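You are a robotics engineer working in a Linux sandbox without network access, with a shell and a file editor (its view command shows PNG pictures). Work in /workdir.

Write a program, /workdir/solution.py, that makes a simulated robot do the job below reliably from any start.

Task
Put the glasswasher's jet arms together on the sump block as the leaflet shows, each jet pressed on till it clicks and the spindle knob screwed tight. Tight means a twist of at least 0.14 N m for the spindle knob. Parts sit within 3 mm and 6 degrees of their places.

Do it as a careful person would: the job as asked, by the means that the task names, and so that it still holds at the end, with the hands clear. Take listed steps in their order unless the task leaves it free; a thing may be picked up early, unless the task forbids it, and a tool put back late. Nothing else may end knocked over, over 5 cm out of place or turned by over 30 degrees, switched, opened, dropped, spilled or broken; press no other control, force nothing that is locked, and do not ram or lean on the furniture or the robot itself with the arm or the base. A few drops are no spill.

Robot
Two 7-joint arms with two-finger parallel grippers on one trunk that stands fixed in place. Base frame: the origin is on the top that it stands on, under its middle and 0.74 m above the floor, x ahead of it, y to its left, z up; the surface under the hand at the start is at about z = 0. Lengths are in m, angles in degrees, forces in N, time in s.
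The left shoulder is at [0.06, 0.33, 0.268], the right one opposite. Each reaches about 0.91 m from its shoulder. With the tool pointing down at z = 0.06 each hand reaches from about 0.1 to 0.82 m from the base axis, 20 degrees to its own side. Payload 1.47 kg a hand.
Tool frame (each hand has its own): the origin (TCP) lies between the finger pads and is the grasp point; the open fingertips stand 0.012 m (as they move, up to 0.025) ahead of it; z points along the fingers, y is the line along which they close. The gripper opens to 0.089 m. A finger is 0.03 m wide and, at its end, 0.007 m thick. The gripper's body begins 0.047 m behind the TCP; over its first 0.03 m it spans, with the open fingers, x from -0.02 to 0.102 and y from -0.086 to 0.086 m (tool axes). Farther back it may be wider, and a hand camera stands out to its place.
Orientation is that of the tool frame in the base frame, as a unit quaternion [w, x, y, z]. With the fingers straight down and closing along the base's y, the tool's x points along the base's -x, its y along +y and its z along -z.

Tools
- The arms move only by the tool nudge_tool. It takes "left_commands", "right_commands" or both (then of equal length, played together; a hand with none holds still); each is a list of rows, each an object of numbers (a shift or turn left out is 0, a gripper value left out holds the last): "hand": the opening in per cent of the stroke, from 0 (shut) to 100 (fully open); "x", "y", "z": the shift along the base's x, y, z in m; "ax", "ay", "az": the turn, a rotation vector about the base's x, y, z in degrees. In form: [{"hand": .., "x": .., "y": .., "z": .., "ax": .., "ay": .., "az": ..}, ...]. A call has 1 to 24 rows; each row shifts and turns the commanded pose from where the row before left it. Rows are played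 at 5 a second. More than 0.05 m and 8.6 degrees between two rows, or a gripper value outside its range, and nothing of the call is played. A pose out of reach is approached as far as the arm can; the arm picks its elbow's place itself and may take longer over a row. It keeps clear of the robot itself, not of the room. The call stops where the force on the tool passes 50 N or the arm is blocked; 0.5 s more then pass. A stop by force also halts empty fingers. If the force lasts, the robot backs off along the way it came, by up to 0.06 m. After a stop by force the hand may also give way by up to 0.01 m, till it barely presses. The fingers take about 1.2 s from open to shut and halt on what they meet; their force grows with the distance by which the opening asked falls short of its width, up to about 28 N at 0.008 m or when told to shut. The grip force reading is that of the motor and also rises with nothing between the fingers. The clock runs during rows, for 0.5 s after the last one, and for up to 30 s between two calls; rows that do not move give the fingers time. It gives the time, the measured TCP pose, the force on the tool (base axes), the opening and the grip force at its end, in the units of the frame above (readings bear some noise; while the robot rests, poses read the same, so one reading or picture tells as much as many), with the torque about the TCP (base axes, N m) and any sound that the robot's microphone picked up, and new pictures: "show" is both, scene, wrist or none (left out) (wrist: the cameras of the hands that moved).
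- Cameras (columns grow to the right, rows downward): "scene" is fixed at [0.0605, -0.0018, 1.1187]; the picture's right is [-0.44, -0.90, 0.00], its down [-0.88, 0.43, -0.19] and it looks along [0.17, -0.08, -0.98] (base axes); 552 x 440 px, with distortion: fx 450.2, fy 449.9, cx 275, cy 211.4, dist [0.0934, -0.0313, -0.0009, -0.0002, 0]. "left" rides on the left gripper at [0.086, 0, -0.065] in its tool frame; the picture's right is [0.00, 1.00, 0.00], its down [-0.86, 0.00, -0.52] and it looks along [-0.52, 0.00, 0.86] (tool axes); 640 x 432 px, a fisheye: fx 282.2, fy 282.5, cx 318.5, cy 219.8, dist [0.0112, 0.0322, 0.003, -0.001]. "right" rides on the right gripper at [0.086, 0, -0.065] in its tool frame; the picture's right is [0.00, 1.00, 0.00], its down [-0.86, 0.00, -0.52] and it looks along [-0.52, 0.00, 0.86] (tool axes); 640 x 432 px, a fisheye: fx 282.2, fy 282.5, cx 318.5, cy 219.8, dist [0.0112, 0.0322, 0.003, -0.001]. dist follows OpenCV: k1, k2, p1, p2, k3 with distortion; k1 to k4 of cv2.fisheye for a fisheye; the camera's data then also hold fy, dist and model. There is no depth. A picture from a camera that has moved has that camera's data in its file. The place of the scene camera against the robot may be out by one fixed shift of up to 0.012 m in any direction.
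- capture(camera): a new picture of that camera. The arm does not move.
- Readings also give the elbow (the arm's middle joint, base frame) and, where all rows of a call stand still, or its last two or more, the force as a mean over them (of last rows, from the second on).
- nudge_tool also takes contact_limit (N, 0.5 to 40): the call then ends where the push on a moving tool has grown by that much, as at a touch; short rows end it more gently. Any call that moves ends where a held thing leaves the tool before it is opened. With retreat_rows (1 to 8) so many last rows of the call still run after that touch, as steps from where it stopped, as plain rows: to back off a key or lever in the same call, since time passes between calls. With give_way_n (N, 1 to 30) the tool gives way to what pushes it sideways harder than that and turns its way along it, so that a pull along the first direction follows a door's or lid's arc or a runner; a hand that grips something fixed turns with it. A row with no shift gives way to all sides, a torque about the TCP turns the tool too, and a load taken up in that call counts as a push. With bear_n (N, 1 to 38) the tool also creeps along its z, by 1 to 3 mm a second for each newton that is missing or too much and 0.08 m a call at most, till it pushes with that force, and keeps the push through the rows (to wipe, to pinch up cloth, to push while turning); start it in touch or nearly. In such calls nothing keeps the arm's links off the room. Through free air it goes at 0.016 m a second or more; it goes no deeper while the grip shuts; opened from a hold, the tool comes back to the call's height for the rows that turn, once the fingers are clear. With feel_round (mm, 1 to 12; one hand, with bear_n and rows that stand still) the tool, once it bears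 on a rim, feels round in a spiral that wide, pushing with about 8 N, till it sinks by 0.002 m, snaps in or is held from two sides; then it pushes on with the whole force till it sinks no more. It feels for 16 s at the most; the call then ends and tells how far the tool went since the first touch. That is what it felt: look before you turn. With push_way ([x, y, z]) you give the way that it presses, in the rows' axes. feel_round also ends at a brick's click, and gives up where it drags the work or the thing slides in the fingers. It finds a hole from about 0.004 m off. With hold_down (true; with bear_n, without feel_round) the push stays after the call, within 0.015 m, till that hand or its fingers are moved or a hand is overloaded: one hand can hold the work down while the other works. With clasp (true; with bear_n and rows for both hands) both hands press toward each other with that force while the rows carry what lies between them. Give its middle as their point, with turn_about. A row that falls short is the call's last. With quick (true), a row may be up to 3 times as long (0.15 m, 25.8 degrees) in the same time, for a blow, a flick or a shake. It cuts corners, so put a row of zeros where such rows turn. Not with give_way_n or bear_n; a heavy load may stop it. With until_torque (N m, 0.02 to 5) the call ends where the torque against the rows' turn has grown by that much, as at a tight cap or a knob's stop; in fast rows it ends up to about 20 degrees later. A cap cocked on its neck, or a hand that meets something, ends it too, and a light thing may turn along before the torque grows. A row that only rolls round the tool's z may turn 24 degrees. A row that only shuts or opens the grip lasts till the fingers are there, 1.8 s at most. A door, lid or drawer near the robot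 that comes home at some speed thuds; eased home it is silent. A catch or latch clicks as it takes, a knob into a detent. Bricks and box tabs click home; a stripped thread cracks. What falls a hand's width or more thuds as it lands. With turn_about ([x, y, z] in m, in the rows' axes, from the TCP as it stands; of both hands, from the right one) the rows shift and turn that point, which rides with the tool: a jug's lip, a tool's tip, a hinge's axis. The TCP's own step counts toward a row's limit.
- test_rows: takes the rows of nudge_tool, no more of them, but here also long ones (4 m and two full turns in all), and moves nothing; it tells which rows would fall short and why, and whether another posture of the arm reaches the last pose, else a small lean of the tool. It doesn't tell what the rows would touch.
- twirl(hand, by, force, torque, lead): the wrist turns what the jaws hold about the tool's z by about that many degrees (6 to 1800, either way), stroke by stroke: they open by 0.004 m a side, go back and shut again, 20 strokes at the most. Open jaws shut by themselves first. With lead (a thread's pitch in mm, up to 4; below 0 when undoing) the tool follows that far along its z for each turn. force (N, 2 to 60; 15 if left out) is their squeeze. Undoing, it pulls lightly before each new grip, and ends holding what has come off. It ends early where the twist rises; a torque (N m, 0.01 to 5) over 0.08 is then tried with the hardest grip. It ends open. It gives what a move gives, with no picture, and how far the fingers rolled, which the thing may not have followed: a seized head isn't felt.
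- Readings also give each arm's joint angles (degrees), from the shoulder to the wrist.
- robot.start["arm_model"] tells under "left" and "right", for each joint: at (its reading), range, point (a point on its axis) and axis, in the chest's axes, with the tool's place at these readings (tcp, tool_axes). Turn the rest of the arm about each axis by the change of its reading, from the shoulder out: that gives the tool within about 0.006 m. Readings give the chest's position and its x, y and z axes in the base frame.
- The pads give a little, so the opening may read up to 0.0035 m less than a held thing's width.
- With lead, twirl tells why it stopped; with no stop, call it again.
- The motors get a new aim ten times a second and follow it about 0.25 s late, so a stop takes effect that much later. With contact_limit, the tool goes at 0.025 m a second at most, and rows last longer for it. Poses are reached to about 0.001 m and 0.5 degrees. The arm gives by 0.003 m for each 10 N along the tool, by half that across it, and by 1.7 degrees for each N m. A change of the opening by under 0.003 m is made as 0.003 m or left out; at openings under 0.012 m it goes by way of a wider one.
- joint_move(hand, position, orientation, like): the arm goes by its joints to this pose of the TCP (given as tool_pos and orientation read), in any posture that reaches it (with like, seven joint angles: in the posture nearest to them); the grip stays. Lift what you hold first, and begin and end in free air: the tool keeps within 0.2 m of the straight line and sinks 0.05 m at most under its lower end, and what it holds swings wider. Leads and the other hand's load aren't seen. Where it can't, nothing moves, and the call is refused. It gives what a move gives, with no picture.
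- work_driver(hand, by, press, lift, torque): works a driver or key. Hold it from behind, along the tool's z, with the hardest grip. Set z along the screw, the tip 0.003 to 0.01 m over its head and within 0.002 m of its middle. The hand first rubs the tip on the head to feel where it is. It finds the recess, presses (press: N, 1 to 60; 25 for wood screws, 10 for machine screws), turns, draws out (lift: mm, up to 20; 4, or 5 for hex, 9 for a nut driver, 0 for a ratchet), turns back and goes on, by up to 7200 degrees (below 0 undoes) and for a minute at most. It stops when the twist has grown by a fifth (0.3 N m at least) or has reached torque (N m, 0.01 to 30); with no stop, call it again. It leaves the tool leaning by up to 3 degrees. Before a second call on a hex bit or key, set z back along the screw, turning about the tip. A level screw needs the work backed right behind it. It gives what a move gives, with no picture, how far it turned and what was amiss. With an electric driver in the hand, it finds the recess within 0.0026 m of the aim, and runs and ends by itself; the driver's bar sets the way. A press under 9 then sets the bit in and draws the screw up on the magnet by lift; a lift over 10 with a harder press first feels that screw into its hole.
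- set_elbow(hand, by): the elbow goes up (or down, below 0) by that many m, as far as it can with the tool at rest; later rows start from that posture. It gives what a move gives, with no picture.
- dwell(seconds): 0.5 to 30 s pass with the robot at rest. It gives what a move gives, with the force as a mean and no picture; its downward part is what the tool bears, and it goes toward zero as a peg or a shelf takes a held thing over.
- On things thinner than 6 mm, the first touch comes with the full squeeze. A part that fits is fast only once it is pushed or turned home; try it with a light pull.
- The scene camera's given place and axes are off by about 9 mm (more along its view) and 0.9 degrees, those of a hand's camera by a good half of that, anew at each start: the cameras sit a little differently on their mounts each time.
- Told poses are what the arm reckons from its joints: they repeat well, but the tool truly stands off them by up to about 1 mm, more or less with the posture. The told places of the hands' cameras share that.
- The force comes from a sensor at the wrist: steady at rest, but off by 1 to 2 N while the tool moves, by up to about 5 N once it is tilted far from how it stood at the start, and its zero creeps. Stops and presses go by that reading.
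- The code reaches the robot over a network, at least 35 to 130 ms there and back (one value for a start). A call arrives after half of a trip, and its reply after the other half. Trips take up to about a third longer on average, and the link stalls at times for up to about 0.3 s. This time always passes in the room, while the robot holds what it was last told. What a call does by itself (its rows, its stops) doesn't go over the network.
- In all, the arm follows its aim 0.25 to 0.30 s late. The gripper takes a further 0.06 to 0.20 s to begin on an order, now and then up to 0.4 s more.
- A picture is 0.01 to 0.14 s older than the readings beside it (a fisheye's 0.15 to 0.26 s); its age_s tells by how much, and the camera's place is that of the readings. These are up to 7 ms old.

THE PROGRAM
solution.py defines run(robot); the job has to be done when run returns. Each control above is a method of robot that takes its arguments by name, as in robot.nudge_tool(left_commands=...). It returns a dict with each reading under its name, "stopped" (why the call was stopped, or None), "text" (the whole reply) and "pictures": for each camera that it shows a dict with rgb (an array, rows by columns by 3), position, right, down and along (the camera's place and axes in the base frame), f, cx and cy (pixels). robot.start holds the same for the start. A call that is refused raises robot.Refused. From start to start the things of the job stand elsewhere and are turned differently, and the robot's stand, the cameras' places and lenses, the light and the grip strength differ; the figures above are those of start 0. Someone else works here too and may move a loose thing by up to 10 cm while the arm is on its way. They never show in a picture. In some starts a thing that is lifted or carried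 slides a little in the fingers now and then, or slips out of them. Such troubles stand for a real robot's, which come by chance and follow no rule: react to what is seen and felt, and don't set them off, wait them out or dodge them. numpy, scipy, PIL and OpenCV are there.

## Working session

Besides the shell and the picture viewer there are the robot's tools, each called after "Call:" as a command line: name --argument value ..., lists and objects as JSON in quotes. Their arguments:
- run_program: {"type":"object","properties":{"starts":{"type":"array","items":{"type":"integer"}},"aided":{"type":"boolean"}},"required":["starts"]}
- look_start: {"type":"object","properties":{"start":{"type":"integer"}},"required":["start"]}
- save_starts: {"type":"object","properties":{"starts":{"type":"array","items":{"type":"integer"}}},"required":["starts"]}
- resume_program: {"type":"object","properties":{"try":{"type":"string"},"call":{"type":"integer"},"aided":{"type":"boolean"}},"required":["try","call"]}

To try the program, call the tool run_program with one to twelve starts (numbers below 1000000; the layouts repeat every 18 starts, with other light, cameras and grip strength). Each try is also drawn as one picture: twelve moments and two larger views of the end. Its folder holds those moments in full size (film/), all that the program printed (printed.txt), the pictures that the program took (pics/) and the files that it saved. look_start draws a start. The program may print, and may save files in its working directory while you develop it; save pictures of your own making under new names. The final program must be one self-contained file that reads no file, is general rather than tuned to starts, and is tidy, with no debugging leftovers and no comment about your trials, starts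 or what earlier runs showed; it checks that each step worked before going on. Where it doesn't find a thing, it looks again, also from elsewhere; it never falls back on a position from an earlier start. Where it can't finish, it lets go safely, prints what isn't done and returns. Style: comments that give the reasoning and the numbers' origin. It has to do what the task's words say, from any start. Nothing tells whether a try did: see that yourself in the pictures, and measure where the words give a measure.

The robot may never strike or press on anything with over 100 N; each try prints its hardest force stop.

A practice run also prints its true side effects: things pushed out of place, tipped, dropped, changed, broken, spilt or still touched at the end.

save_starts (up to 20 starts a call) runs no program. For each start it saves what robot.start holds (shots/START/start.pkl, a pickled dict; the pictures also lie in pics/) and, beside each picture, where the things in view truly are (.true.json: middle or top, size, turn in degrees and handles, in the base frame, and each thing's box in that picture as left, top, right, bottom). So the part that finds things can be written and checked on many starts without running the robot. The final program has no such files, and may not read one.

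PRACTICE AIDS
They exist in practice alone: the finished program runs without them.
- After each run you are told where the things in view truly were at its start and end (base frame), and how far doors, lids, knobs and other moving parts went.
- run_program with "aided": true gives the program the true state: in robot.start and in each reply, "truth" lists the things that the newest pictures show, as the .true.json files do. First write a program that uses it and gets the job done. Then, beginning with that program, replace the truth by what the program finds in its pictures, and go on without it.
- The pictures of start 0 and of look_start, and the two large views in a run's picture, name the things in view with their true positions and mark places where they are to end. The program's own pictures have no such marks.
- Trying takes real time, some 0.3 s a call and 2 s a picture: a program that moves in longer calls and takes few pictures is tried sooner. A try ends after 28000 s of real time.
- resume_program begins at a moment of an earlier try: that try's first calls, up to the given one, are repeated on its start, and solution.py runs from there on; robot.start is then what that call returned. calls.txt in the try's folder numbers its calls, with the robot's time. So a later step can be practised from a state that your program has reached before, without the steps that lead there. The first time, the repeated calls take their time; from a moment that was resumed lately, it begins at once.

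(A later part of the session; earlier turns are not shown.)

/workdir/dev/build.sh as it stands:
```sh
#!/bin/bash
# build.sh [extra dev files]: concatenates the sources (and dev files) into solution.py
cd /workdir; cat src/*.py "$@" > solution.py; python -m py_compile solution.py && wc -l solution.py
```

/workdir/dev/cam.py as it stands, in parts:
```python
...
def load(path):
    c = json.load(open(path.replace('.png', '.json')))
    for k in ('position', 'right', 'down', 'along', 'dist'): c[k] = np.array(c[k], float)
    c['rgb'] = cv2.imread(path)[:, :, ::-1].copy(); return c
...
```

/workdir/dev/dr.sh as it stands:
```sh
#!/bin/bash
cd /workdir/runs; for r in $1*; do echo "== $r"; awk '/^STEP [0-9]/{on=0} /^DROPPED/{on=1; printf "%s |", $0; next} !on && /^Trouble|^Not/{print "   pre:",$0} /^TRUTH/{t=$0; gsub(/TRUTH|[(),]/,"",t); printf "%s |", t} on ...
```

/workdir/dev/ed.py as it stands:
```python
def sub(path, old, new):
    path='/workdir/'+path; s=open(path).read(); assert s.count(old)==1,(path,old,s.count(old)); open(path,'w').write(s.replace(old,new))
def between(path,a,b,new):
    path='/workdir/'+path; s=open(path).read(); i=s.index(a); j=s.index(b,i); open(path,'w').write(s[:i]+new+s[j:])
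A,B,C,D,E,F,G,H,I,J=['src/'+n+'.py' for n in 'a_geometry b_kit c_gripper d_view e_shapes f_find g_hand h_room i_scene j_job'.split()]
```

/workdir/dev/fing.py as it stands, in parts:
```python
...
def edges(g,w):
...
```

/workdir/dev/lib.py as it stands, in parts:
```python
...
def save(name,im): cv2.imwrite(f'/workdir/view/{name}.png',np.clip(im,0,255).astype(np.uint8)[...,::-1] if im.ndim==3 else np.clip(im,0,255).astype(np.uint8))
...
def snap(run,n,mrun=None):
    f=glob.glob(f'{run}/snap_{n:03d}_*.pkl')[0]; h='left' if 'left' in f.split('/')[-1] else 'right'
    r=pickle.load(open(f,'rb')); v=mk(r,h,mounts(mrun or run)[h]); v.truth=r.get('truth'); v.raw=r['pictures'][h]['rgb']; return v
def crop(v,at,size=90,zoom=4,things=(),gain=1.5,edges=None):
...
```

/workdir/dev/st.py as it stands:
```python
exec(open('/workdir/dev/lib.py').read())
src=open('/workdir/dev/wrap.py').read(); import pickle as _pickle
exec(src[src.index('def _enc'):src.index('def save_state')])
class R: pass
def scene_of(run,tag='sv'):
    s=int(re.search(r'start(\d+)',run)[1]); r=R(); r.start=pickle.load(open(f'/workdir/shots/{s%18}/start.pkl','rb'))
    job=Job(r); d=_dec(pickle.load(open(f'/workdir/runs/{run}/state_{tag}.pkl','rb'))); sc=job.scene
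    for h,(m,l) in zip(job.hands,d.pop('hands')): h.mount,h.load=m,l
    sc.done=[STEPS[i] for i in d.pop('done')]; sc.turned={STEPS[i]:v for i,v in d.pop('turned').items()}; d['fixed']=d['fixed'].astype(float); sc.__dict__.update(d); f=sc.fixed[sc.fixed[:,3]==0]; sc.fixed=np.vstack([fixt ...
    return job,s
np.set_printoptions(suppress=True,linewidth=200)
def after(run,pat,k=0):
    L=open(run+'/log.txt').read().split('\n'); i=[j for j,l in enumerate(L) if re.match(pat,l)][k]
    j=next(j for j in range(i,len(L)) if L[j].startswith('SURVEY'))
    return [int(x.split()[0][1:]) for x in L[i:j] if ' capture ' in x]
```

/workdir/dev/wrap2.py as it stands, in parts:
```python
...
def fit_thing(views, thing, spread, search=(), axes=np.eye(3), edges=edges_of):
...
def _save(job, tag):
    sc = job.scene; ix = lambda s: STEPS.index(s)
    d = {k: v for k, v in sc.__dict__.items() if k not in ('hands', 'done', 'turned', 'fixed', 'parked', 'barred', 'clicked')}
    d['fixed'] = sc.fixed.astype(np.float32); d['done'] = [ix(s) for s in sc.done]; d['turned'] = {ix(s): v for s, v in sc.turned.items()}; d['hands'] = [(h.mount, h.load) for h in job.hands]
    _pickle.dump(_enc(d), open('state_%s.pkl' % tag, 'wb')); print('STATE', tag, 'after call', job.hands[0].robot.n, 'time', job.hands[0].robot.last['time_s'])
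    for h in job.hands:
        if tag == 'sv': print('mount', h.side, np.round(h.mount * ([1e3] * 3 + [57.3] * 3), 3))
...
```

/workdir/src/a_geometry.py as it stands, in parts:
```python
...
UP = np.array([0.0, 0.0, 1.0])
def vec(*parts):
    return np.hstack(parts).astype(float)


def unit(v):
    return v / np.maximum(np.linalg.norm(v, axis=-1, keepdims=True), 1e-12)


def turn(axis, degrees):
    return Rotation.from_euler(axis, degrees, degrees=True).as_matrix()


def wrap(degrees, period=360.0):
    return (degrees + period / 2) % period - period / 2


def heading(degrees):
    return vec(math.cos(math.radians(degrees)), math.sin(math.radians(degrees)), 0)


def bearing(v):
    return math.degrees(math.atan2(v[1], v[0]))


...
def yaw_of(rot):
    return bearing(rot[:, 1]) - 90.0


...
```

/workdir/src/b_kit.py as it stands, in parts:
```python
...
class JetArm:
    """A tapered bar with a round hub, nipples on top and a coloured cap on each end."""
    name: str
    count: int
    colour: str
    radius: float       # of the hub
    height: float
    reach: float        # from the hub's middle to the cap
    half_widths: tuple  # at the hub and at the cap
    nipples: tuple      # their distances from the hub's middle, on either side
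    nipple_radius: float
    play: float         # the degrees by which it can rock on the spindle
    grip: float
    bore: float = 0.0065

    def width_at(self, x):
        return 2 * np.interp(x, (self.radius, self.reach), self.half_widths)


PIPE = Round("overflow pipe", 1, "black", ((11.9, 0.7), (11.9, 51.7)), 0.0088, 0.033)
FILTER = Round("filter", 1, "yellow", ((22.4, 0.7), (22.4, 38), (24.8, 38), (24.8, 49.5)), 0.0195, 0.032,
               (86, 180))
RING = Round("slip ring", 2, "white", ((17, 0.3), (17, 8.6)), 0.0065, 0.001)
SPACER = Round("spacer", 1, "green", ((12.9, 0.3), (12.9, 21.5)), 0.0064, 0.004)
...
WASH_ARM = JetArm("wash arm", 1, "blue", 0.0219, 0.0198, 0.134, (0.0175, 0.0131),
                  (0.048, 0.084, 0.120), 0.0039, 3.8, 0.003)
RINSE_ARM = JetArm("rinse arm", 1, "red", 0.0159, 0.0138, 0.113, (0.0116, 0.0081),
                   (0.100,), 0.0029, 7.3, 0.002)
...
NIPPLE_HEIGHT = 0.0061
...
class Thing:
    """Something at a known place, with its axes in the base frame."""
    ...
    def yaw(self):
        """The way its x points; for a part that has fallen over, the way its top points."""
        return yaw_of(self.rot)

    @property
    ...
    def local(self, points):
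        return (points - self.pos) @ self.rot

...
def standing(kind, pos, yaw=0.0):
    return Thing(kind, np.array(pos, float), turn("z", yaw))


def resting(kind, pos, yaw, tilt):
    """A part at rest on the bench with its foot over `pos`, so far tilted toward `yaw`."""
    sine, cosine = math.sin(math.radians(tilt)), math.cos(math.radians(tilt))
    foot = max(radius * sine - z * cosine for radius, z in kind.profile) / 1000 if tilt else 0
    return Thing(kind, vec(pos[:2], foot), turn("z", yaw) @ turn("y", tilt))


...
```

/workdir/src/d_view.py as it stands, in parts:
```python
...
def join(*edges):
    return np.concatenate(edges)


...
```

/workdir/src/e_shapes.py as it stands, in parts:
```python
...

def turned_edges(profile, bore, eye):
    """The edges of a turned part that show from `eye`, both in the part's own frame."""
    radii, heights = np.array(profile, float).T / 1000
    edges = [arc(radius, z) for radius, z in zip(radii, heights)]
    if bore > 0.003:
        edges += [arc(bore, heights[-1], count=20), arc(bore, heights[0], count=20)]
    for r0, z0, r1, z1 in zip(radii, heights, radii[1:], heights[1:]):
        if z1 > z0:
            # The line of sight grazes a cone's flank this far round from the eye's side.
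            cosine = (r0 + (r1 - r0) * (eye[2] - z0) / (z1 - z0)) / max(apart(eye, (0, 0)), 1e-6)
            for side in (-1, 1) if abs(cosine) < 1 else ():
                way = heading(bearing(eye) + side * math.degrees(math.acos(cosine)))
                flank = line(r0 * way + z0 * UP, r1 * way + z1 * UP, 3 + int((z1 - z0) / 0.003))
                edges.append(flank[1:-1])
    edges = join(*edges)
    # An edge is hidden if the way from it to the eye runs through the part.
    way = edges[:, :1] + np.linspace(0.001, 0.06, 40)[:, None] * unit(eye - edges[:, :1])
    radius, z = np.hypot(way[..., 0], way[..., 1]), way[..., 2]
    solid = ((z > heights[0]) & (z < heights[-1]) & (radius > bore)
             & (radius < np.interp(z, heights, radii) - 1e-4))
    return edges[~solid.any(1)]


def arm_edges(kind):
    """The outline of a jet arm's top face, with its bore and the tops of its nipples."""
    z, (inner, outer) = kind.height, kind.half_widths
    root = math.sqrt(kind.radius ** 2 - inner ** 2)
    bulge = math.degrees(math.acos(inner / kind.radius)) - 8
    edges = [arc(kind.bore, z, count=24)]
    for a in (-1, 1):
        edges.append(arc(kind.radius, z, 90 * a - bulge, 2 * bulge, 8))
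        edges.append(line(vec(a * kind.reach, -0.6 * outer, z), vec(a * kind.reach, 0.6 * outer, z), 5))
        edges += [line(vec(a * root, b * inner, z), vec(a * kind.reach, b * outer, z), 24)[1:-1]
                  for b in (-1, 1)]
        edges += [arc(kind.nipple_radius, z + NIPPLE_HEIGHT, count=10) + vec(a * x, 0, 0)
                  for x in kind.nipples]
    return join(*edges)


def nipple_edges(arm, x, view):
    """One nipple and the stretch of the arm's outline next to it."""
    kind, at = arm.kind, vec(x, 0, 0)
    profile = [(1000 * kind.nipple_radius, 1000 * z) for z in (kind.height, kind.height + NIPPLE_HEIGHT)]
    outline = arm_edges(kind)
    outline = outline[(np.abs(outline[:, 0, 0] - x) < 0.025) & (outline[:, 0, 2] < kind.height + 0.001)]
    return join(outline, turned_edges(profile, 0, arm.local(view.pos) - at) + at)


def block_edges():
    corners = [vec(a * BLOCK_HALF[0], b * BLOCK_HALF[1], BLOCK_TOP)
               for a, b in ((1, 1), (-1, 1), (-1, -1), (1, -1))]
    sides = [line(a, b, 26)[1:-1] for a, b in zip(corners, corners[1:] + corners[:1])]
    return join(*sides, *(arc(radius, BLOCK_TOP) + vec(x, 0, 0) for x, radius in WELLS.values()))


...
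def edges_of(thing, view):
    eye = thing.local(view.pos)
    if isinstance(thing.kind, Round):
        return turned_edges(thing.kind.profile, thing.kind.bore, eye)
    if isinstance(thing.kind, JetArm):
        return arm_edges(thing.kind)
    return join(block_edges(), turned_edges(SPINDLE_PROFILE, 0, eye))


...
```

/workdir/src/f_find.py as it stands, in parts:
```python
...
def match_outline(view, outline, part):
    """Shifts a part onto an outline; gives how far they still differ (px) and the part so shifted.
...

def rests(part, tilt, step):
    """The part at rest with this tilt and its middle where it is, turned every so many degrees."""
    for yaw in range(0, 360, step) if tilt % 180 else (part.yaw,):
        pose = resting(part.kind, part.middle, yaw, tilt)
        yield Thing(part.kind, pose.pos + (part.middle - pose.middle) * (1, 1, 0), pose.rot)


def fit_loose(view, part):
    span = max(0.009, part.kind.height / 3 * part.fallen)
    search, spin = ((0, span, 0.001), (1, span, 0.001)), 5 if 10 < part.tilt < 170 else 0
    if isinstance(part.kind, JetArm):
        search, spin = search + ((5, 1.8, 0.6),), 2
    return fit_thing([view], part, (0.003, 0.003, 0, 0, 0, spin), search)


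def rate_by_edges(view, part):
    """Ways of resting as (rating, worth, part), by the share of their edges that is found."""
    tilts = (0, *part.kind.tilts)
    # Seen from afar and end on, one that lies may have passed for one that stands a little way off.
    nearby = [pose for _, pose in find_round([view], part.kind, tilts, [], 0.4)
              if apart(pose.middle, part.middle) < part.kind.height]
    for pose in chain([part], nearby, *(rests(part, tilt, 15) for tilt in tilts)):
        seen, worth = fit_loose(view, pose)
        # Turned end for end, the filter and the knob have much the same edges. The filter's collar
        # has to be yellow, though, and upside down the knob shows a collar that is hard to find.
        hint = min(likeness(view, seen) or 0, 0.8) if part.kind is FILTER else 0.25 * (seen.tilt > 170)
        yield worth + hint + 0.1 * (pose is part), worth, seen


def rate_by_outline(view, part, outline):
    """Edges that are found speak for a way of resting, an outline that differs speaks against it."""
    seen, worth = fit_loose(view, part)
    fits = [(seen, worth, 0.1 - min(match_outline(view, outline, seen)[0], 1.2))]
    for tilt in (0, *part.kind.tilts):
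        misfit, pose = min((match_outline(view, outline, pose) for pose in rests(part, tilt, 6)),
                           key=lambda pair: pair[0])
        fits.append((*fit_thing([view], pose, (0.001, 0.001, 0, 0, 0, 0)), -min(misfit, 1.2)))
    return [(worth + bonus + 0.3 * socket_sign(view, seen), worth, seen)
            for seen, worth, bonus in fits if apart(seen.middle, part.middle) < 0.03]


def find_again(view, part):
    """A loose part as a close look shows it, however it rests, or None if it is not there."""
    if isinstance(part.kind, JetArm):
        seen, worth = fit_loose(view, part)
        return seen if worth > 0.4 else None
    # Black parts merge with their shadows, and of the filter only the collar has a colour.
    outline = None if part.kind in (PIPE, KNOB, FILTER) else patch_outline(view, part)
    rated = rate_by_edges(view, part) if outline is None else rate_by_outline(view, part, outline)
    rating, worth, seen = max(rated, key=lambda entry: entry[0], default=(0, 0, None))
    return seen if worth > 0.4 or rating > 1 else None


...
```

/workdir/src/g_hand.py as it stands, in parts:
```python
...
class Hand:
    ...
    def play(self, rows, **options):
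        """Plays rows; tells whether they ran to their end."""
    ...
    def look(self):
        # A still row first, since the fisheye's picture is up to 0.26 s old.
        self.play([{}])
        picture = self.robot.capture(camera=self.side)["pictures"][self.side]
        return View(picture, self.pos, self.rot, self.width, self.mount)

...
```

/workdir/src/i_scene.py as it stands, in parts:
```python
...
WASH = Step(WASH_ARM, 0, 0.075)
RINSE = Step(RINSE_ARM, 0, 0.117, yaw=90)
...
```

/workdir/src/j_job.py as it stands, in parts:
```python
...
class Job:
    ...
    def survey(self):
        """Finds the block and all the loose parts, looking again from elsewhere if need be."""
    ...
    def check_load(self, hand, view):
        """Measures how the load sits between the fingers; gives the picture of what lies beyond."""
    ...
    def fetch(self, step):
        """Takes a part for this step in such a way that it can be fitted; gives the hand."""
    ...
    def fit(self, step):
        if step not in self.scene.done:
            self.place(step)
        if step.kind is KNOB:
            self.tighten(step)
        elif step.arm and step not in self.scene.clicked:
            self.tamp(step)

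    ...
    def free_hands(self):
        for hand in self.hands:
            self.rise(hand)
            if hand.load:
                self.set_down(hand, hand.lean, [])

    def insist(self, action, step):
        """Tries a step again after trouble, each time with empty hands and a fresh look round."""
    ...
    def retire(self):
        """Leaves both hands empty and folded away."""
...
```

```bash
cd /workdir && cat > /tmp/e.py <<'E'
exec(open('/workdir/dev/ed.py').read())
sub(F,'''        seen, worth = fit_loose(view, part)
        return seen if worth > 0.4 else None
''','''        seen, worth = fit_loose(view, part)
        if worth < 0.5:
            # After a fall, one of its ends may lie on something else.
            raised = Thing(part.kind, vec(part.pos[:2], 0.008), part.rot)
            search = (0, 0.008, 0.002), (1, 0.008, 0.002), (2, 0.008, 0.004), (4, 8, 2), (5, 2, 1)
            seen, worth = max((seen, worth), fit_thing([view], raised, (0.002,) * 3 + (3, 2, 1), search, part.rot),
                              key=lambda fit: fit[1])
        return seen if worth > 0.4 else None
''')
E
python /tmp/e.py; cat > dev/x10.py <<'E'


def run(robot):
    job = Job(robot); sc = job.scene; job.survey()
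    rng = np.random.default_rng(int(abs(sc.block.pos[:2]).sum() * 1e6))
    def grab(step):
        hand = job.fetch(step); job.check_load(hand, hand.look())
    globals()['ATTEMPTS'] = 3
    for step in (RINSE, WASH):
        kind = step.kind; print('STEP 0', kind.name)
        if not job.insist(grab, step): print('Not done: first grab'); continue
        for n in range(3):
            hand = next(h for h in job.hands if h.load)
            goal = vec(sc.block.pos[:2], 0.29); frac = rng.uniform(0.0, 0.6); start = hand.aim[0]
            to = start + (goal - start) * frac; rows = hand.rows((to, turn('z', rng.uniform(-25, 25)) @ hand.aim[1]), step=0.049)
            rows = [dict(r) for r in rows]; rows[max(len(rows) - 3, 0)]['hand'] = 100
            hand.load = None; hand.aim = to, hand.aim[1]
            hand.play(rows); hand.play([{}] * 3); hand.aim = hand.pos, hand.rot
            print('DROPPED', kind.name, 'at', to.round(2)); job.survey(); _save(job, 'drop%s%d' % (kind.name[0], n))
            T = {}
            import glob
            for f in sorted(glob.glob('snap*'))[-10:]:
                for t in _pickle.load(open(f, 'rb'))['truth'] or []: T[t['name'], tuple(np.round(t['centre'], 2))] = t
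            print('TRUTH', [(t['centre'], t['yaw'], t['tilt']) for t in T.values() if t['name'] == kind.name])
            ok = job.insist(grab, step); print('RESULT', kind.name, ok)
            if not ok: break
        try: job.free_hands()
        except Trouble as t: print('Trouble:', t)
    job.retire()
E
dev/build.sh dev/x10.py dev/wrap.py dev/wrap2.py
```

```text
2301 solution.py
```

Call:
run_program --starts '[131,132,133,134,135,136]' --aided true

```text
start 131: the program ran to its end; ended at 640 s after 465 calls; force stops 0; side effects: sa rinse was dropped, not set down; sa wash was dropped, not set down; picture: runs/038_start131/film.png
truly, at the start (base frame, m): filter middle [0.175, -0.205, 0.025], turned -1.0 degrees; overflow pipe middle [0.339, -0.383, 0.026], turned -179.0 degrees; slip ring middle [0.297, 0.041, 0.005], turned -166.0 degrees; slip ring middle [0.108, 0.117, 0.005], turned -111.0 degrees; wash arm middle [0.399, 0.268, 0.014], turned -91.0 degrees; spacer middle [0.426, -0.265, 0.011], turned -7.0 degrees; rinse arm middle [0.307, 0.306, 0.011], turned -73.0 degrees; blue jet middle [0.147, -0.026, 0.009], turned 56.0 degrees; blue jet middle [0.49, 0.27, 0.009], turned -147.0 degrees; blue jet middle [0.234, -0.146, 0.009], turned 88.0 degrees; blue jet middle [0.423, -0.098, 0.009], turned 2.0 degrees; blue jet middle [0.2, -0.087, 0.009], turned -116.0 degrees; blue jet middle [0.359, 0.073, 0.009], turned 170.0 degrees; red jet middle [0.49, -0.454, 0.009], turned -46.0 degrees; red jet middle [0.121, -0.165, 0.009], turned -107.0 degrees; spindle knob middle [0.194, -0.404, 0.008], turned -95.0 degrees
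truly, at the end (base frame, m): filter middle [0.175, -0.205, 0.025], turned -1.0 degrees; overflow pipe middle [0.339, -0.383, 0.026], turned -179.0 degrees; slip ring middle [0.289, 0.027, 0.005], turned -162.0 degrees; slip ring middle [0.108, 0.117, 0.005], turned -111.0 degrees; wash arm middle [0.54, 0.36, 0.014], turned 0.0 degrees; spacer middle [0.426, -0.265, 0.011], turned -7.0 degrees; rinse arm middle [0.45, -0.54, 0.011], turned 150.0 degrees; blue jet middle [0.147, -0.026, 0.009], turned 56.0 degrees; blue jet middle [0.49, 0.27, 0.009], turned -147.0 degrees; blue jet middle [0.234, -0.146, 0.009], turned 88.0 degrees; blue jet middle [0.423, -0.098, 0.009], turned 2.0 degrees; blue jet middle [0.2, -0.087, 0.009], turned -116.0 degrees; blue jet middle [0.359, 0.073, 0.009], turned 170.0 degrees; red jet middle [0.642, -0.366, 0.009], turned 117.0 degrees; red jet middle [0.121, -0.165, 0.009], turned -107.0 degrees; spindle knob middle [0.194, -0.404, 0.008], turned -95.0 degrees

start 132: the program ran to its end; ended at 582 s after 408 calls; force stops 0; side effects: sa rinse was dropped, not set down; sa wash was dropped, not set down; picture: runs/038_start132/film.png
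truly, at the start (base frame, m): filter middle [0.53, -0.538, 0.025], turned -137.0 degrees; overflow pipe middle [0.217, -0.581, 0.026], turned -107.0 degrees; slip ring middle [0.277, 0.034, 0.005], turned 43.0 degrees; slip ring middle [0.212, 0.154, 0.005], turned 19.0 degrees; wash arm middle [0.42, 0.312, 0.014], turned 79.0 degrees; spacer middle [0.303, -0.378, 0.011], turned 36.0 degrees; rinse arm middle [0.336, 0.248, 0.011], turned -91.0 degrees; blue jet middle [0.443, -0.188, 0.009], turned -161.0 degrees; blue jet middle [0.45, 0.056, 0.009], turned -10.0 degrees; blue jet middle [0.229, -0.027, 0.009], turned -7.0 degrees; blue jet middle [0.174, -0.07, 0.009], turned -142.0 degrees; blue jet middle [0.442, -0.059, 0.009], turned 135.0 degrees; blue jet middle [0.159, 0.065, 0.009], turned 164.0 degrees; red jet middle [0.431, -0.348, 0.009], turned -77.0 degrees; red jet middle [0.125, -0.266, 0.009], turned -145.0 degrees; spindle knob middle [0.522, -0.438, 0.008], turned 125.0 degrees
truly, at the end (base frame, m): filter middle [0.53, -0.538, 0.025], turned -137.0 degrees; overflow pipe middle [0.217, -0.581, 0.026], turned -107.0 degrees; slip ring middle [0.277, 0.034, 0.005], turned 43.0 degrees; slip ring middle [0.212, 0.154, 0.005], turned 19.0 degrees; wash arm middle [0.381, 0.218, 0.014], turned 72.0 degrees; spacer middle [0.303, -0.378, 0.011], turned 36.0 degrees; rinse arm middle [0.33, -0.54, 0.011], turned 135.0 degrees; blue jet middle [0.443, -0.188, 0.009], turned -161.0 degrees; blue jet middle [0.45, 0.056, 0.009], turned -10.0 degrees; blue jet middle [0.229, -0.027, 0.009], turned -7.0 degrees; blue jet middle [0.174, -0.07, 0.009], turned -142.0 degrees; blue jet middle [0.442, -0.059, 0.009], turned 135.0 degrees; blue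 jet middle [0.159, 0.065, 0.009], turned 164.0 degrees; red jet middle [0.431, -0.348, 0.009], turned -77.0 degrees; red jet middle [0.125, -0.266, 0.009], turned -145.0 degrees; spindle knob middle [0.522, -0.438, 0.008], turned 125.0 degrees

start 133: the program ran to its end; ended at 670 s after 469 calls; force stops 0; side effects: sa wash was dropped, not set down; sa rinse was dropped, not set down; picture: runs/038_start133/film.png
truly, at the start (base frame, m): filter middle [0.352, -0.478, 0.025], turned -101.0 degrees; overflow pipe middle [0.18, -0.236, 0.026], turned -118.0 degrees; slip ring middle [0.495, 0.308, 0.005], turned 54.0 degrees; slip ring middle [0.122, -0.137, 0.005], turned -172.0 degrees; wash arm middle [0.409, 0.28, 0.014], turned -82.0 degrees; spacer middle [0.379, -0.353, 0.011], turned 44.0 degrees; rinse arm middle [0.314, 0.28, 0.011], turned -83.0 degrees; blue jet middle [0.11, 0.125, 0.009], turned 131.0 degrees; blue jet middle [0.172, 0.121, 0.009], turned 129.0 degrees; blue jet middle [0.214, -0.023, 0.009], turned 75.0 degrees; blue jet middle [0.089, -0.046, 0.009], turned -125.0 degrees; blue jet middle [0.265, -0.014, 0.009], turned 66.0 degrees; blue jet middle [0.38, 0.072, 0.009], turned 155.0 degrees; red jet middle [0.188, -0.088, 0.009], turned 41.0 degrees; red jet middle [0.422, -0.209, 0.009], turned -31.0 degrees; spindle knob middle [0.444, -0.281, 0.008], turned 3.0 degrees
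truly, at the end (base frame, m): filter middle [0.352, -0.478, 0.025], turned -101.0 degrees; overflow pipe middle [0.18, -0.236, 0.026], turned -118.0 degrees; slip ring middle [0.495, 0.308, 0.005], turned 54.0 degrees; slip ring middle [0.122, -0.137, 0.005], turned -172.0 degrees; wash arm middle [0.414, 0.273, 0.022], turned -86.0 degrees; spacer middle [0.379, -0.353, 0.011], turned 44.0 degrees; rinse arm middle [0.3, 0.103, 0.016], turned -104.0 degrees; blue jet middle [0.11, 0.125, 0.009], turned 131.0 degrees; blue jet middle [0.172, 0.121, 0.009], turned 129.0 degrees; blue jet middle [0.214, -0.023, 0.009], turned 75.0 degrees; blue jet middle [0.089, -0.046, 0.009], turned -125.0 degrees; blue jet middle [0.265, -0.015, 0.009], turned 65.0 degrees; blue jet middle [0.38, 0.072, 0.009], turned 155.0 degrees; red jet middle [0.188, -0.088, 0.009], turned 41.0 degrees; red jet middle [0.422, -0.209, 0.009], turned -31.0 degrees; spindle knob middle [0.444, -0.281, 0.008], turned 3.0 degrees

start 134: the program ran to its end; ended at 693 s after 500 calls; force stops 0; side effects: sa rinse was dropped, not set down; sa wash was dropped, not set down; picture: runs/038_start134/film.png
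truly, at the start (base frame, m): filter middle [0.39, -0.383, 0.025], turned 60.0 degrees; overflow pipe middle [0.304, -0.361, 0.026], turned -154.0 degrees; slip ring middle [0.259, 0.234, 0.005], turned 123.0 degrees; slip ring middle [0.355, 0.115, 0.005], turned 8.0 degrees; wash arm middle [0.559, 0.322, 0.014], turned 28.0 degrees; spacer middle [0.117, -0.407, 0.011], turned 76.0 degrees; rinse arm middle [0.352, 0.289, 0.011], turned -90.0 degrees; blue jet middle [0.182, -0.321, 0.009], turned -144.0 degrees; blue jet middle [0.183, -0.133, 0.009], turned 40.0 degrees; blue jet middle [0.041, -0.079, 0.009], turned -115.0 degrees; blue jet middle [0.427, -0.118, 0.009], turned -81.0 degrees; blue jet middle [0.284, 0.345, 0.009], turned 106.0 degrees; blue jet middle [0.344, -0.007, 0.009], turned -152.0 degrees; red jet middle [0.289, -0.413, 0.009], turned 94.0 degrees; red jet middle [0.318, -0.317, 0.009], turned 24.0 degrees; spindle knob middle [0.286, -0.488, 0.008], turned 26.0 degrees
truly, at the end (base frame, m): filter middle [0.39, -0.383, 0.025], turned 60.0 degrees; overflow pipe middle [0.304, -0.361, 0.026], turned -154.0 degrees; slip ring middle [0.259, 0.234, 0.005], turned 123.0 degrees; slip ring middle [0.355, 0.115, 0.005], turned 8.0 degrees; wash arm middle [0.394, 0.454, 0.014], turned 46.0 degrees; spacer middle [0.117, -0.407, 0.011], turned 76.0 degrees; rinse arm middle [0.149, 0.12, 0.011], turned -120.0 degrees; blue jet middle [0.182, -0.321, 0.009], turned -144.0 degrees; blue jet middle [0.183, -0.133, 0.009], turned 40.0 degrees; blue jet middle [0.041, -0.079, 0.009], turned -115.0 degrees; blue jet middle [0.427, -0.118, 0.009], turned -81.0 degrees; blue jet middle [0.284, 0.345, 0.009], turned 106.0 degrees; blue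 jet middle [0.362, -0.009, 0.009], turned -135.0 degrees; red jet middle [0.289, -0.413, 0.009], turned 94.0 degrees; red jet middle [0.318, -0.317, 0.009], turned 24.0 degrees; spindle knob middle [0.286, -0.488, 0.008], turned 26.0 degrees

start 135: the program ran to its end; ended at 628 s after 445 calls; force stops 0; side effects: none; picture: runs/038_start135/film.png
truly, at the start (base frame, m): filter middle [0.115, -0.121, 0.025], turned -20.0 degrees; overflow pipe middle [0.45, -0.294, 0.026], turned -34.0 degrees; slip ring middle [0.236, 0.33, 0.005], turned 90.0 degrees; slip ring middle [0.579, 0.12, 0.005], turned 122.0 degrees; wash arm middle [0.405, 0.267, 0.014], turned -90.0 degrees; spacer middle [0.349, -0.463, 0.011], turned 75.0 degrees; rinse arm middle [0.328, 0.246, 0.011], turned -79.0 degrees; blue jet middle [0.46, -0.129, 0.009], turned 2.0 degrees; blue jet middle [0.471, -0.18, 0.009], turned 110.0 degrees; blue jet middle [0.229, 0.091, 0.009], turned -160.0 degrees; blue jet middle [0.461, 0.326, 0.009], turned 19.0 degrees; blue jet middle [0.296, 0.01, 0.009], turned 63.0 degrees; blue jet middle [0.202, -0.145, 0.009], turned -146.0 degrees; red jet middle [0.187, -0.425, 0.009], turned 179.0 degrees; red jet middle [0.279, -0.333, 0.009], turned 157.0 degrees; spindle knob middle [0.285, -0.409, 0.008], turned -100.0 degrees
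truly, at the end (base frame, m): filter middle [0.115, -0.121, 0.025], turned -20.0 degrees; overflow pipe middle [0.45, -0.294, 0.026], turned -34.0 degrees; slip ring middle [0.236, 0.33, 0.005], turned 90.0 degrees; slip ring middle [0.579, 0.12, 0.005], turned 122.0 degrees; wash arm middle [0.373, 0.144, 0.022], turned -69.0 degrees; spacer middle [0.349, -0.463, 0.011], turned 75.0 degrees; rinse arm middle [0.322, 0.066, 0.016], turned -66.0 degrees; blue jet middle [0.46, -0.129, 0.009], turned 2.0 degrees; blue jet middle [0.471, -0.18, 0.009], turned 110.0 degrees; blue jet middle [0.229, 0.091, 0.009], turned -160.0 degrees; blue jet middle [0.461, 0.326, 0.009], turned 19.0 degrees; blue jet middle [0.296, 0.01, 0.009], turned 63.0 degrees; blue jet middle [0.202, -0.145, 0.009], turned -146.0 degrees; red jet middle [0.187, -0.425, 0.009], turned 179.0 degrees; red jet middle [0.279, -0.333, 0.009], turned 157.0 degrees; spindle knob middle [0.285, -0.409, 0.008], turned -100.0 degrees

start 136: the program ran to its end; ended at 751 s after 524 calls; force stops 0; side effects: none; picture: runs/038_start136/film.png
truly, at the start (base frame, m): filter middle [0.246, -0.439, 0.025], turned -92.0 degrees; overflow pipe middle [0.387, -0.375, 0.026], turned -2.0 degrees; slip ring middle [0.132, 0.019, 0.005], turned -93.0 degrees; slip ring middle [0.11, 0.222, 0.005], turned 21.0 degrees; wash arm middle [0.414, 0.336, 0.014], turned -86.0 degrees; spacer middle [0.18, -0.561, 0.011], turned -82.0 degrees; rinse arm middle [0.226, 0.294, 0.011], turned -92.0 degrees; blue jet middle [0.32, 0.031, 0.009], turned 112.0 degrees; blue jet middle [0.346, 0.155, 0.009], turned -26.0 degrees; blue jet middle [0.327, -0.242, 0.009], turned -24.0 degrees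; blue jet middle [0.22, 0.021, 0.009], turned 86.0 degrees; blue jet middle [0.061, -0.167, 0.009], turned 66.0 degrees; blue jet middle [0.352, -0.062, 0.009], turned 5.0 degrees; red jet middle [0.115, -0.125, 0.009], turned -140.0 degrees; red jet middle [0.233, -0.516, 0.009], turned 107.0 degrees; spindle knob middle [0.169, -0.444, 0.008], turned 127.0 degrees
truly, at the end (base frame, m): filter middle [0.246, -0.439, 0.025], turned -92.0 degrees; overflow pipe middle [0.387, -0.375, 0.026], turned -2.0 degrees; slip ring middle [0.132, 0.019, 0.005], turned -93.0 degrees; slip ring middle [0.11, 0.222, 0.005], turned 21.0 degrees; wash arm middle [0.419, 0.336, 0.014], turned -89.0 degrees; spacer middle [0.18, -0.561, 0.011], turned -82.0 degrees; rinse arm middle [0.379, 0.353, 0.016], turned -91.0 degrees; blue jet middle [0.32, 0.031, 0.009], turned 112.0 degrees; blue jet middle [0.346, 0.155, 0.009], turned -26.0 degrees; blue jet middle [0.327, -0.242, 0.009], turned -24.0 degrees; blue jet middle [0.22, 0.021, 0.009], turned 86.0 degrees; blue jet middle [0.061, -0.167, 0.009], turned 66.0 degrees; blue jet middle [0.352, -0.062, 0.009], turned 5.0 degrees; red jet middle [0.115, -0.125, 0.009], turned -140.0 degrees; red jet middle [0.233, -0.516, 0.009], turned 107.0 degrees; spindle knob middle [0.169, -0.444, 0.008], turned 127.0 degrees
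```

```bash
cd /workdir; dev/dr.sh 038 | sed -E 's/DROPPED //; s/ at \[[^]]*\]//; s/(the |no )(wash|rinse) arm //g' | cut -c1-200
```

```text
== 038_start131
rinse arm | [[0.306 0.305 0.274] -73.0 0 [0.321 0.132 0.011] -81.0 0] | P(r,t0,l-0) {sits askew in the finger} S0 P(r,t0,l-0) => True
rinse arm | [[0.451 -0.54 0.274] 144.0 0 [0.432 -0.458 0.011] 152.0 0] | P(r,t0,l-0) => True
rinse arm | [[0.432 -0.458 0.271] 148.0 0 [0.462 -0.392 0.011] 121.0 0] | P(r,t0,l-0) => True
wash arm | [[0.398 0.268 0.276] -91.0 0 [0.398 0.268 0.014] -91.0 0] | P(l,t0,l-0) => True
wash arm | [[0.397 0.268 0.277] -91.0 0 [0.398 0.266 0.014] -80.0 0] | P(l,t0,l-0) => True
wash arm | [[0.397 0.266 0.277] -80.0 0 [0.398 0.262 0.014] -87.0 0] | P(l,t0,l-0) => True
== 038_start132
rinse arm | [[0.335 0.247 0.274] -91.0 0 [0.338 0.191 0.011] -74.0 0] | P(r,t0,l-0) => True
rinse arm | [[0.338 0.191 0.274] -74.0 0 [0.328 0.167 0.011] -71.0 0] | P(r,t0,l-0) => True
rinse arm | [[0.328 0.166 0.274] -71.0 0 [0.332 0.167 0.011] -80.0 0] | P(r,t0,l-0) => True
wash arm | [[0.42 0.312 0.277] 79.0 0 [0.382 0.218 0.014] 72.0 160] | P(l,t0,l-0) P(l,t19,l-0) {the fingers did not close on the wash } P(l,t0,l-0) P(l,t20,l-0) {the fingers did not close on the wash 
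== 038_start133
rinse arm | [[0.314 0.28 0.273] -83.0 0 [0.262 0.265 0.011] -93.0 0] | P(r,t0,l-0) => True
rinse arm | [[0.262 0.266 0.274] -93.0 0 [0.281 0.206 0.011] -91.0 0] | P(r,t0,l-0) => True
rinse arm | [[0.281 0.206 0.274] -91.0 0 [0.299 0.103 0.015] -103.0 139] | P(r,t0,l-0) {is not where it was.} P(r,t0,l-0) {the fingers did not close on the rinse} P(r,t0,l-0) {is not where it was.} =>
wash arm | [[0.409 0.28 0.277] -82.0 0 [0.414 0.273 0.022] -86.0 90] | P(l,t0,l-0) {is not where it was.} P(l,t0,l-0) {is not where it was.} P(l,t0,l-0) {is not where it was.} => False
== 038_start134
rinse arm | [[0.347 0.173 0.017] -77.0 3] | P(l,t0,l-0) => True
rinse arm | [[0.347 0.172 0.274] -77.0 3 [0.282 0.068 0.011] -68.0 0] | P(r,t0,l-0) => True
rinse arm | [[0.281 0.068 0.274] -68.0 0 [0.282 0.062 0.011] -78.0 0] | P(r,t0,l-0) => True
wash arm | [[0.56 0.321 0.276] 28.0 0 [0.551 0.315 0.014] 37.0 0] | P(l,t0,l-0) => True
wash arm | [[0.551 0.315 0.277] 37.0 0 [0.396 0.452 0.014] 46.0 160] | P(l,t0,l-0) {the fingers did not close on the wash } P(l,t0,l-0) P(l,t17,l-0) {the fingers did not close on the wash } P(l,t0,l-0
== 038_start135
rinse arm | [[0.327 0.247 0.274] -79.0 0 [0.328 0.08 0.011] -90.0 0] | P(r,t0,l-0) => True
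rinse arm | [[0.328 0.081 0.273] -89.0 0 [0.322 0.066 0.016] -66.0 90] | P(r,t0,l-0) {is not where it was.} P(r,t0,l-0) {is not where it was.} P(r,t0,l-0) {is not where it was.} => False
wash arm | [[0.405 0.267 0.277] -90.0 0 [0.373 0.144 0.022] -69.0 90] | P(l,t0,l-0) {is not where it was.} P(l,t0,l-0) {is not where it was.} P(l,t0,l-0) {is not where it was.} => False
== 038_start136
   pre: Trouble: the fingers did not close on as they should.
rinse arm | [[0.383 0.355 0.016] -92.0 90] | {is to be seen.} {is to be seen.} {is to be seen.} => False
   pre: Trouble: the fingers met something beside the wash arm.
   pre: Trouble: the fingers met something beside the wash arm.
   pre: Trouble: the fingers met something beside the wash arm.
   pre: Not done: first grab
```

```bash
cd /workdir && cat > dev/arms.py <<'E'
exec(open('/workdir/dev/st.py').read())
def arm_looks(prefix):
    """every close look at a loose arm: run, call, believed place, truth"""
    out=[]
    for run in sorted(glob.glob('runs/%s*'%prefix)):
        L=open(run+'/log.txt').read().split('\n')
        for i,l in enumerate(L):
            m=re.match(r'PICK (\w+ arm) \w+ \[(.*)\] tilt (\S+) yaw (\S+)',l)
            if m:
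                n=next(int(x.split()[0][1:]) for x in L[i:] if ' capture ' in x); v=snap(run,n)
                t=[t for t in v.truth or [] if t['name']==m[1]]
                kind=WASH_ARM if 'wash' in m[1] else RINSE_ARM
                out.append((run,n,v,standing(kind,vec(np.array(m[2].split(),float)[:2],0),float(m[4])),t[0] if t else None))
    return out
if sys.argv[0].endswith('arms.py'):
    seen={}
    for run,n,v,p,t in arm_looks('038'):
        if t and t['tilt']>20: seen.setdefault((run,p.kind.name),(n,v,p,t))
    print([(k[0][-3:],k[1],x[0],x[3]['tilt']) for k,x in seen.items()])
    save('a',np.hstack([crop(v,np.array(t['centre'])-0.02*heading(p.yaw),(90,190),1,gain=1.1) for n,v,p,t in seen.values()]))
E
python dev/arms.py
```

```text
[('132', 'wash arm', 283, 160), ('133', 'rinse arm', 211, 139), ('133', 'wash arm', 375, 90), ('134', 'wash arm', 377, 160), ('135', 'rinse arm', 155, 90), ('135', 'wash arm', 314, 90)]
```

View /workdir/view/a.png

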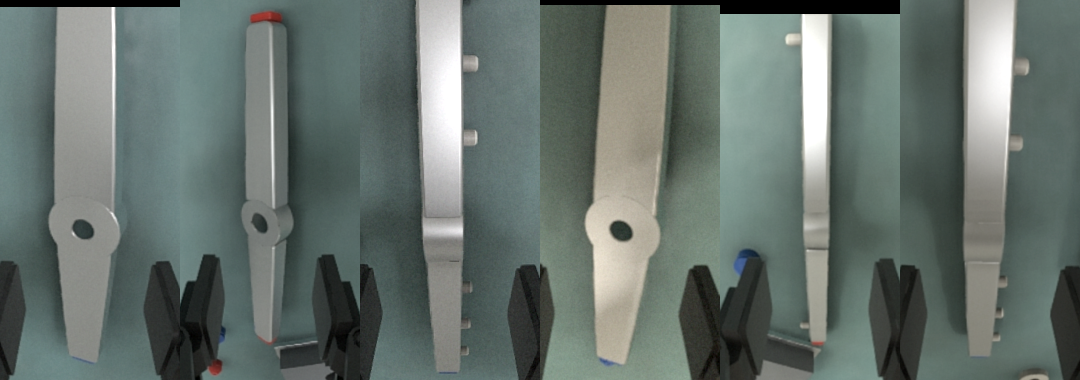

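```bash
cd /workdir && cat > /tmp/e.py <<'E'
exec(open('/workdir/dev/ed.py').read())
# kit
sub(B,'''    bore: float = 0.0065

    def width_at''','''    bore: float = 0.0065
    tilts: tuple = (90, 155)    # after a fall it may lie on its side, or askew on its nipples

    @property
    def profile(self):
        """Its cross-section, given like that of a turned part."""
        return 1000 * np.array([(self.radius, 0), (self.radius, self.height),
                                (self.nipple_radius, self.height + NIPPLE_HEIGHT)])

    def width_at''')
sub(B,'''        """The way its x points; for a part that has fallen over, the way its top points."""
        return yaw_of(self.rot)
''','''        """The way its x points; for a turned part that has fallen over, the way its top points."""
        return bearing(self.rot[:, 0]) if isinstance(self.kind, JetArm) else yaw_of(self.rot)
''')
sub(B,'''    """A part at rest on the bench with its foot over `pos`, so far tilted toward `yaw`."""''',
'''    """A part at rest with its foot over `pos`, so far tilted toward `yaw`, or an arm to the right of it."""''')
sub(B,'''turn("z", yaw) @ turn("y", tilt))''','''turn("z", yaw) @ turn("x" if isinstance(kind, JetArm) else "y", tilt))''')
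# shapes
sub(E,'''def turned_edges(''','''def unobscured(edges, eye, solid):
    """The edges from which the way to the eye does not run through `solid(x, y, z)`."""
    way = edges[:, :1] + np.linspace(0.001, 0.06, 40)[:, None] * unit(eye - edges[:, :1])
    return edges[~solid(*np.moveaxis(way, -1, 0)).any(1)]


def turned_edges(''')
between(E,'''    edges = join(*edges)
    # An edge is hidden''','def arm_edges(','''
    def solid(x, y, z):
        return ((z > heights[0]) & (z < heights[-1]) & (np.hypot(x, y) > bore)
                & (np.hypot(x, y) < np.interp(z, heights, radii) - 1e-4))

    return unobscured(join(*edges), eye, solid)


''')
between(E,'def nipple_edges(','def block_edges(','''def peg_edges(kind, x, eye):
    """The edges of the nipple that stands so far along an arm."""
    profile = [(1000 * kind.nipple_radius, 1000 * z) for z in (kind.height, kind.height + NIPPLE_HEIGHT)]
    return turned_edges(profile, 0, eye - vec(x, 0, 0)) + vec(x, 0, 0)


def nipple_edges(arm, x, view):
    """One nipple and the stretch of the arm's outline next to it."""
    outline = arm_edges(arm.kind)
    outline = outline[(np.abs(outline[:, 0, 0] - x) < 0.025) & (outline[:, 0, 2] < arm.kind.height + 0.001)]
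    return join(outline, peg_edges(arm.kind, x, arm.local(view.pos)))


def fallen_arm_edges(kind, eye):
    """The outlines of both faces and the nipples, as far as they show from `eye`."""
    top = arm_edges(kind)
    top = top[top[:, 0, 2] < kind.height + 0.001]
    nipples = [peg_edges(kind, side * x, eye)[::3] for x in kind.nipples for side in (1, -1)]

    def solid(x, y, z):
        bar = (np.abs(y) < kind.width_at(np.abs(x)) / 2 - 5e-4) & (np.abs(x) < kind.reach)
        return (z > 0) & (z < kind.height) & (bar | (np.hypot(x, y) < kind.radius - 1e-4))

    return unobscured(join(top, top * (1, 1, 0), *nipples), eye, solid)


''')
sub(E,'''        return arm_edges(thing.kind)
    return join(block''','''        return fallen_arm_edges(thing.kind, eye) if thing.fallen else arm_edges(thing.kind)
    return join(block''')
between(F,'''    if isinstance(part.kind, JetArm):
        seen, worth = fit_loose''','''    # Black parts merge''','''    if isinstance(part.kind, JetArm):
        seen, worth = fit_loose_arm(view, part)
        return seen if worth > 0.4 else None
''')
between(F,'def fit_loose(','def rate_by_edges(','''def fit_loose(view, part):
    span, spin = max(0.009, part.kind.height / 3 * part.fallen), 5 if 10 < part.tilt < 170 else 0
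    return fit_thing([view], part, (0.003, 0.003, 0, 0, 0, spin), ((0, span, 0.001), (1, span, 0.001)))


def fit_loose_arm(view, arm):
    """Fits an arm as it ought to lie and, unless that is convincing, in all the ways in which it can fall."""
    flat = standing(arm.kind, arm.pos * (1, 1, 0), arm.yaw)
    fits = [fit_thing([view], flat, (0.003, 0.003, 0, 0, 0, 2),
                      ((0, 0.009, 0.001), (1, 0.009, 0.001), (5, 1.8, 0.6)))]
    if fits[0][1] < GATE:
        search = (0, 0.009, 0.003), (1, 0.014, 0.002), (4, 4, 4), (5, 2, 1)
        # One of its ends may lie on something else.
        poses = [(Thing(arm.kind, flat.pos + 0.008 * UP, flat.rot), (2, 0.008, 0.004))]
        poses += [(pose, (3, 14 * (tilt > 90), 7)) for tilt in arm.kind.tilts
                  for pose in rests(arm, tilt, (arm.yaw, arm.yaw + 180))]
        fits += [fit_thing([view], pose, (0.002, 0.002, 0.001, 4, 2, 1), search + (more,), flat.rot)
                 for pose, more in poses]
    FITS[:] = fits
    return max(fits, key=lambda fit: fit[1])
FITS, GATE = [], 2


''')
sub(F,'''def rests(part, tilt, step):
    """The part at rest with this tilt and its middle where it is, turned every so many degrees."""
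    for yaw in range(0, 360, step) if tilt % 180 else (part.yaw,):''','''def rests(part, tilt, yaws):
    """The part at rest with this tilt and its middle where it is, in each of the yaws if that matters."""
    for yaw in yaws if tilt % 180 else (part.yaw,):''')
sub(F,'rests(part, tilt, 15)','rests(part, tilt, range(0, 360, 15))')
sub(F,'''        misfit, pose = min((match_outline(view, outline, pose) for pose in rests(part, tilt, 6)),
                           key=lambda pair: pair[0])''','''        poses = rests(part, tilt, range(0, 360, 6))
        misfit, pose = min((match_outline(view, outline, pose) for pose in poses), key=lambda pair: pair[0])''')
E
python /tmp/e.py; cat > dev/t_arm.py <<'E'
exec(open('/workdir/dev/arms.py').read())
seen=set()
for i,(run,n,v,p,t) in enumerate(arm_looks(sys.argv[1])):
    if not t: continue
    key=(run,p.kind.name,t['tilt'])
    if key in seen and (t['tilt']<2 or (key,1) in seen): continue
    seen.add((key,1) if key in seen else key)
    t0=time.time(); s,w=fit_loose_arm(v,p)
    print(run[-3:],n,p.kind.name[0],'T',t['tilt'],'->',round(s.tilt),'dy%.0f'%wrap(s.yaw-t['yaw']),((s.middle-t['centre'])*1e3).round(),' '.join('%.2f'%f[1] for f in FITS),'%.0fs'%(time.time()-t0),flush=True)
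E
python dev/t_arm.py 038
```

```text
131 45 r T 0 -> 1 dy-180 [-1. -0. -4.] 0.78 0.81 0.25 0.36 0.74 0.79 2s
131 288 w T 0 -> 1 dy-180 [-1.  1. -5.] 0.85 0.95 0.18 0.29 0.51 0.73 2s
132 45 r T 0 -> 0 dy-180 [-0. -0. -4.] 0.85 0.85 0.37 0.34 0.77 0.82 2s
132 230 w T 0 -> 3 dy180 [ 1. -0. -4.] 0.81 0.85 0.35 0.33 0.53 0.56 2s
132 283 w T 160 -> 161 dy-180 [ 1. -1.  2.] 0.52 0.72 0.20 0.29 0.53 0.89 2s
132 289 w T 160 -> 161 dy-180 [ 1. -1.  2.] 0.42 0.72 0.26 0.27 0.55 0.89 2s
133 45 r T 0 -> 174 dy-179 [ 1.  0. -4.] 0.78 0.78 0.39 0.32 0.79 0.76 2s
133 211 r T 139 -> 143 dy180 [-2. -1. -1.] 0.24 0.42 0.52 0.51 0.51 0.79 2s
133 259 r T 139 -> 143 dy180 [-2. -0. -0.] 0.32 0.39 0.50 0.57 0.51 0.80 2s
133 312 r T 90 -> 86 dy-1 [ -5.  -5. -11.] 0.18 0.21 0.77 0.75 0.32 0.26 2s
133 321 w T 0 -> 1 dy-180 [ 1.  1. -5.] 0.85 0.94 0.32 0.24 0.52 0.72 2s
133 375 w T 90 -> 88 dy0 [ 3.  1. -2.] 0.23 0.24 0.59 0.68 0.28 0.35 2s
133 421 w T 90 -> 90 dy0 [ 4.  1. -1.] 0.24 0.26 0.59 0.66 0.29 0.35 2s
134 45 r T 0 -> 176 dy180 [ 1. -0. -5.] 0.79 0.71 0.24 0.25 0.85 0.77 2s
134 136 r T 3 -> 4 dy180 [ 0. -1. -4.] 0.39 0.76 0.42 0.35 0.68 0.72 2s
134 269 w T 0 -> 3 dy-180 [ 1.  0. -4.] 0.58 0.67 0.34 0.30 0.60 0.45 2s
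134 377 w T 160 -> 161 dy-0 [-0.  2.  2.] 0.50 0.58 0.30 0.36 0.59 0.77 2s
134 428 w T 160 -> 168 dy0 [-3. -1. -2.] 0.50 0.56 0.42 0.38 0.53 0.67 2s
135 45 r T 0 -> 174 dy-0 [-0. -2. -1.] 0.78 0.80 0.16 0.30 0.78 0.86 2s
135 155 r T 90 -> 85 dy180 [ 10. -12.  -2.] 0.31 0.32 0.57 0.58 0.39 0.46 2s
135 203 r T 90 -> 87 dy-180 [ 4.  0. -5.] 0.35 0.28 0.68 0.72 0.33 0.27 2s
135 260 w T 0 -> 1 dy-180 [ 1.  1. -4.] 0.92 0.97 0.16 0.29 0.72 0.45 2s
135 314 w T 90 -> 89 dy-0 [ 3.  2. -0.] 0.23 0.16 0.50 0.60 0.21 0.12 2s
135 397 w T 90 -> 89 dy0 [3. 2. 0.] 0.20 0.16 0.46 0.62 0.21 0.23 2s
136 52 r T 0 -> 2 dy1 [ 1.  1. -0.] 0.72 0.75 0.35 0.34 0.72 0.68 2s
136 347 w T 0 -> 0 dy-0 [ 0. -0. -4.] 0.84 0.81 0.29 0.35 0.77 0.60 2s
```

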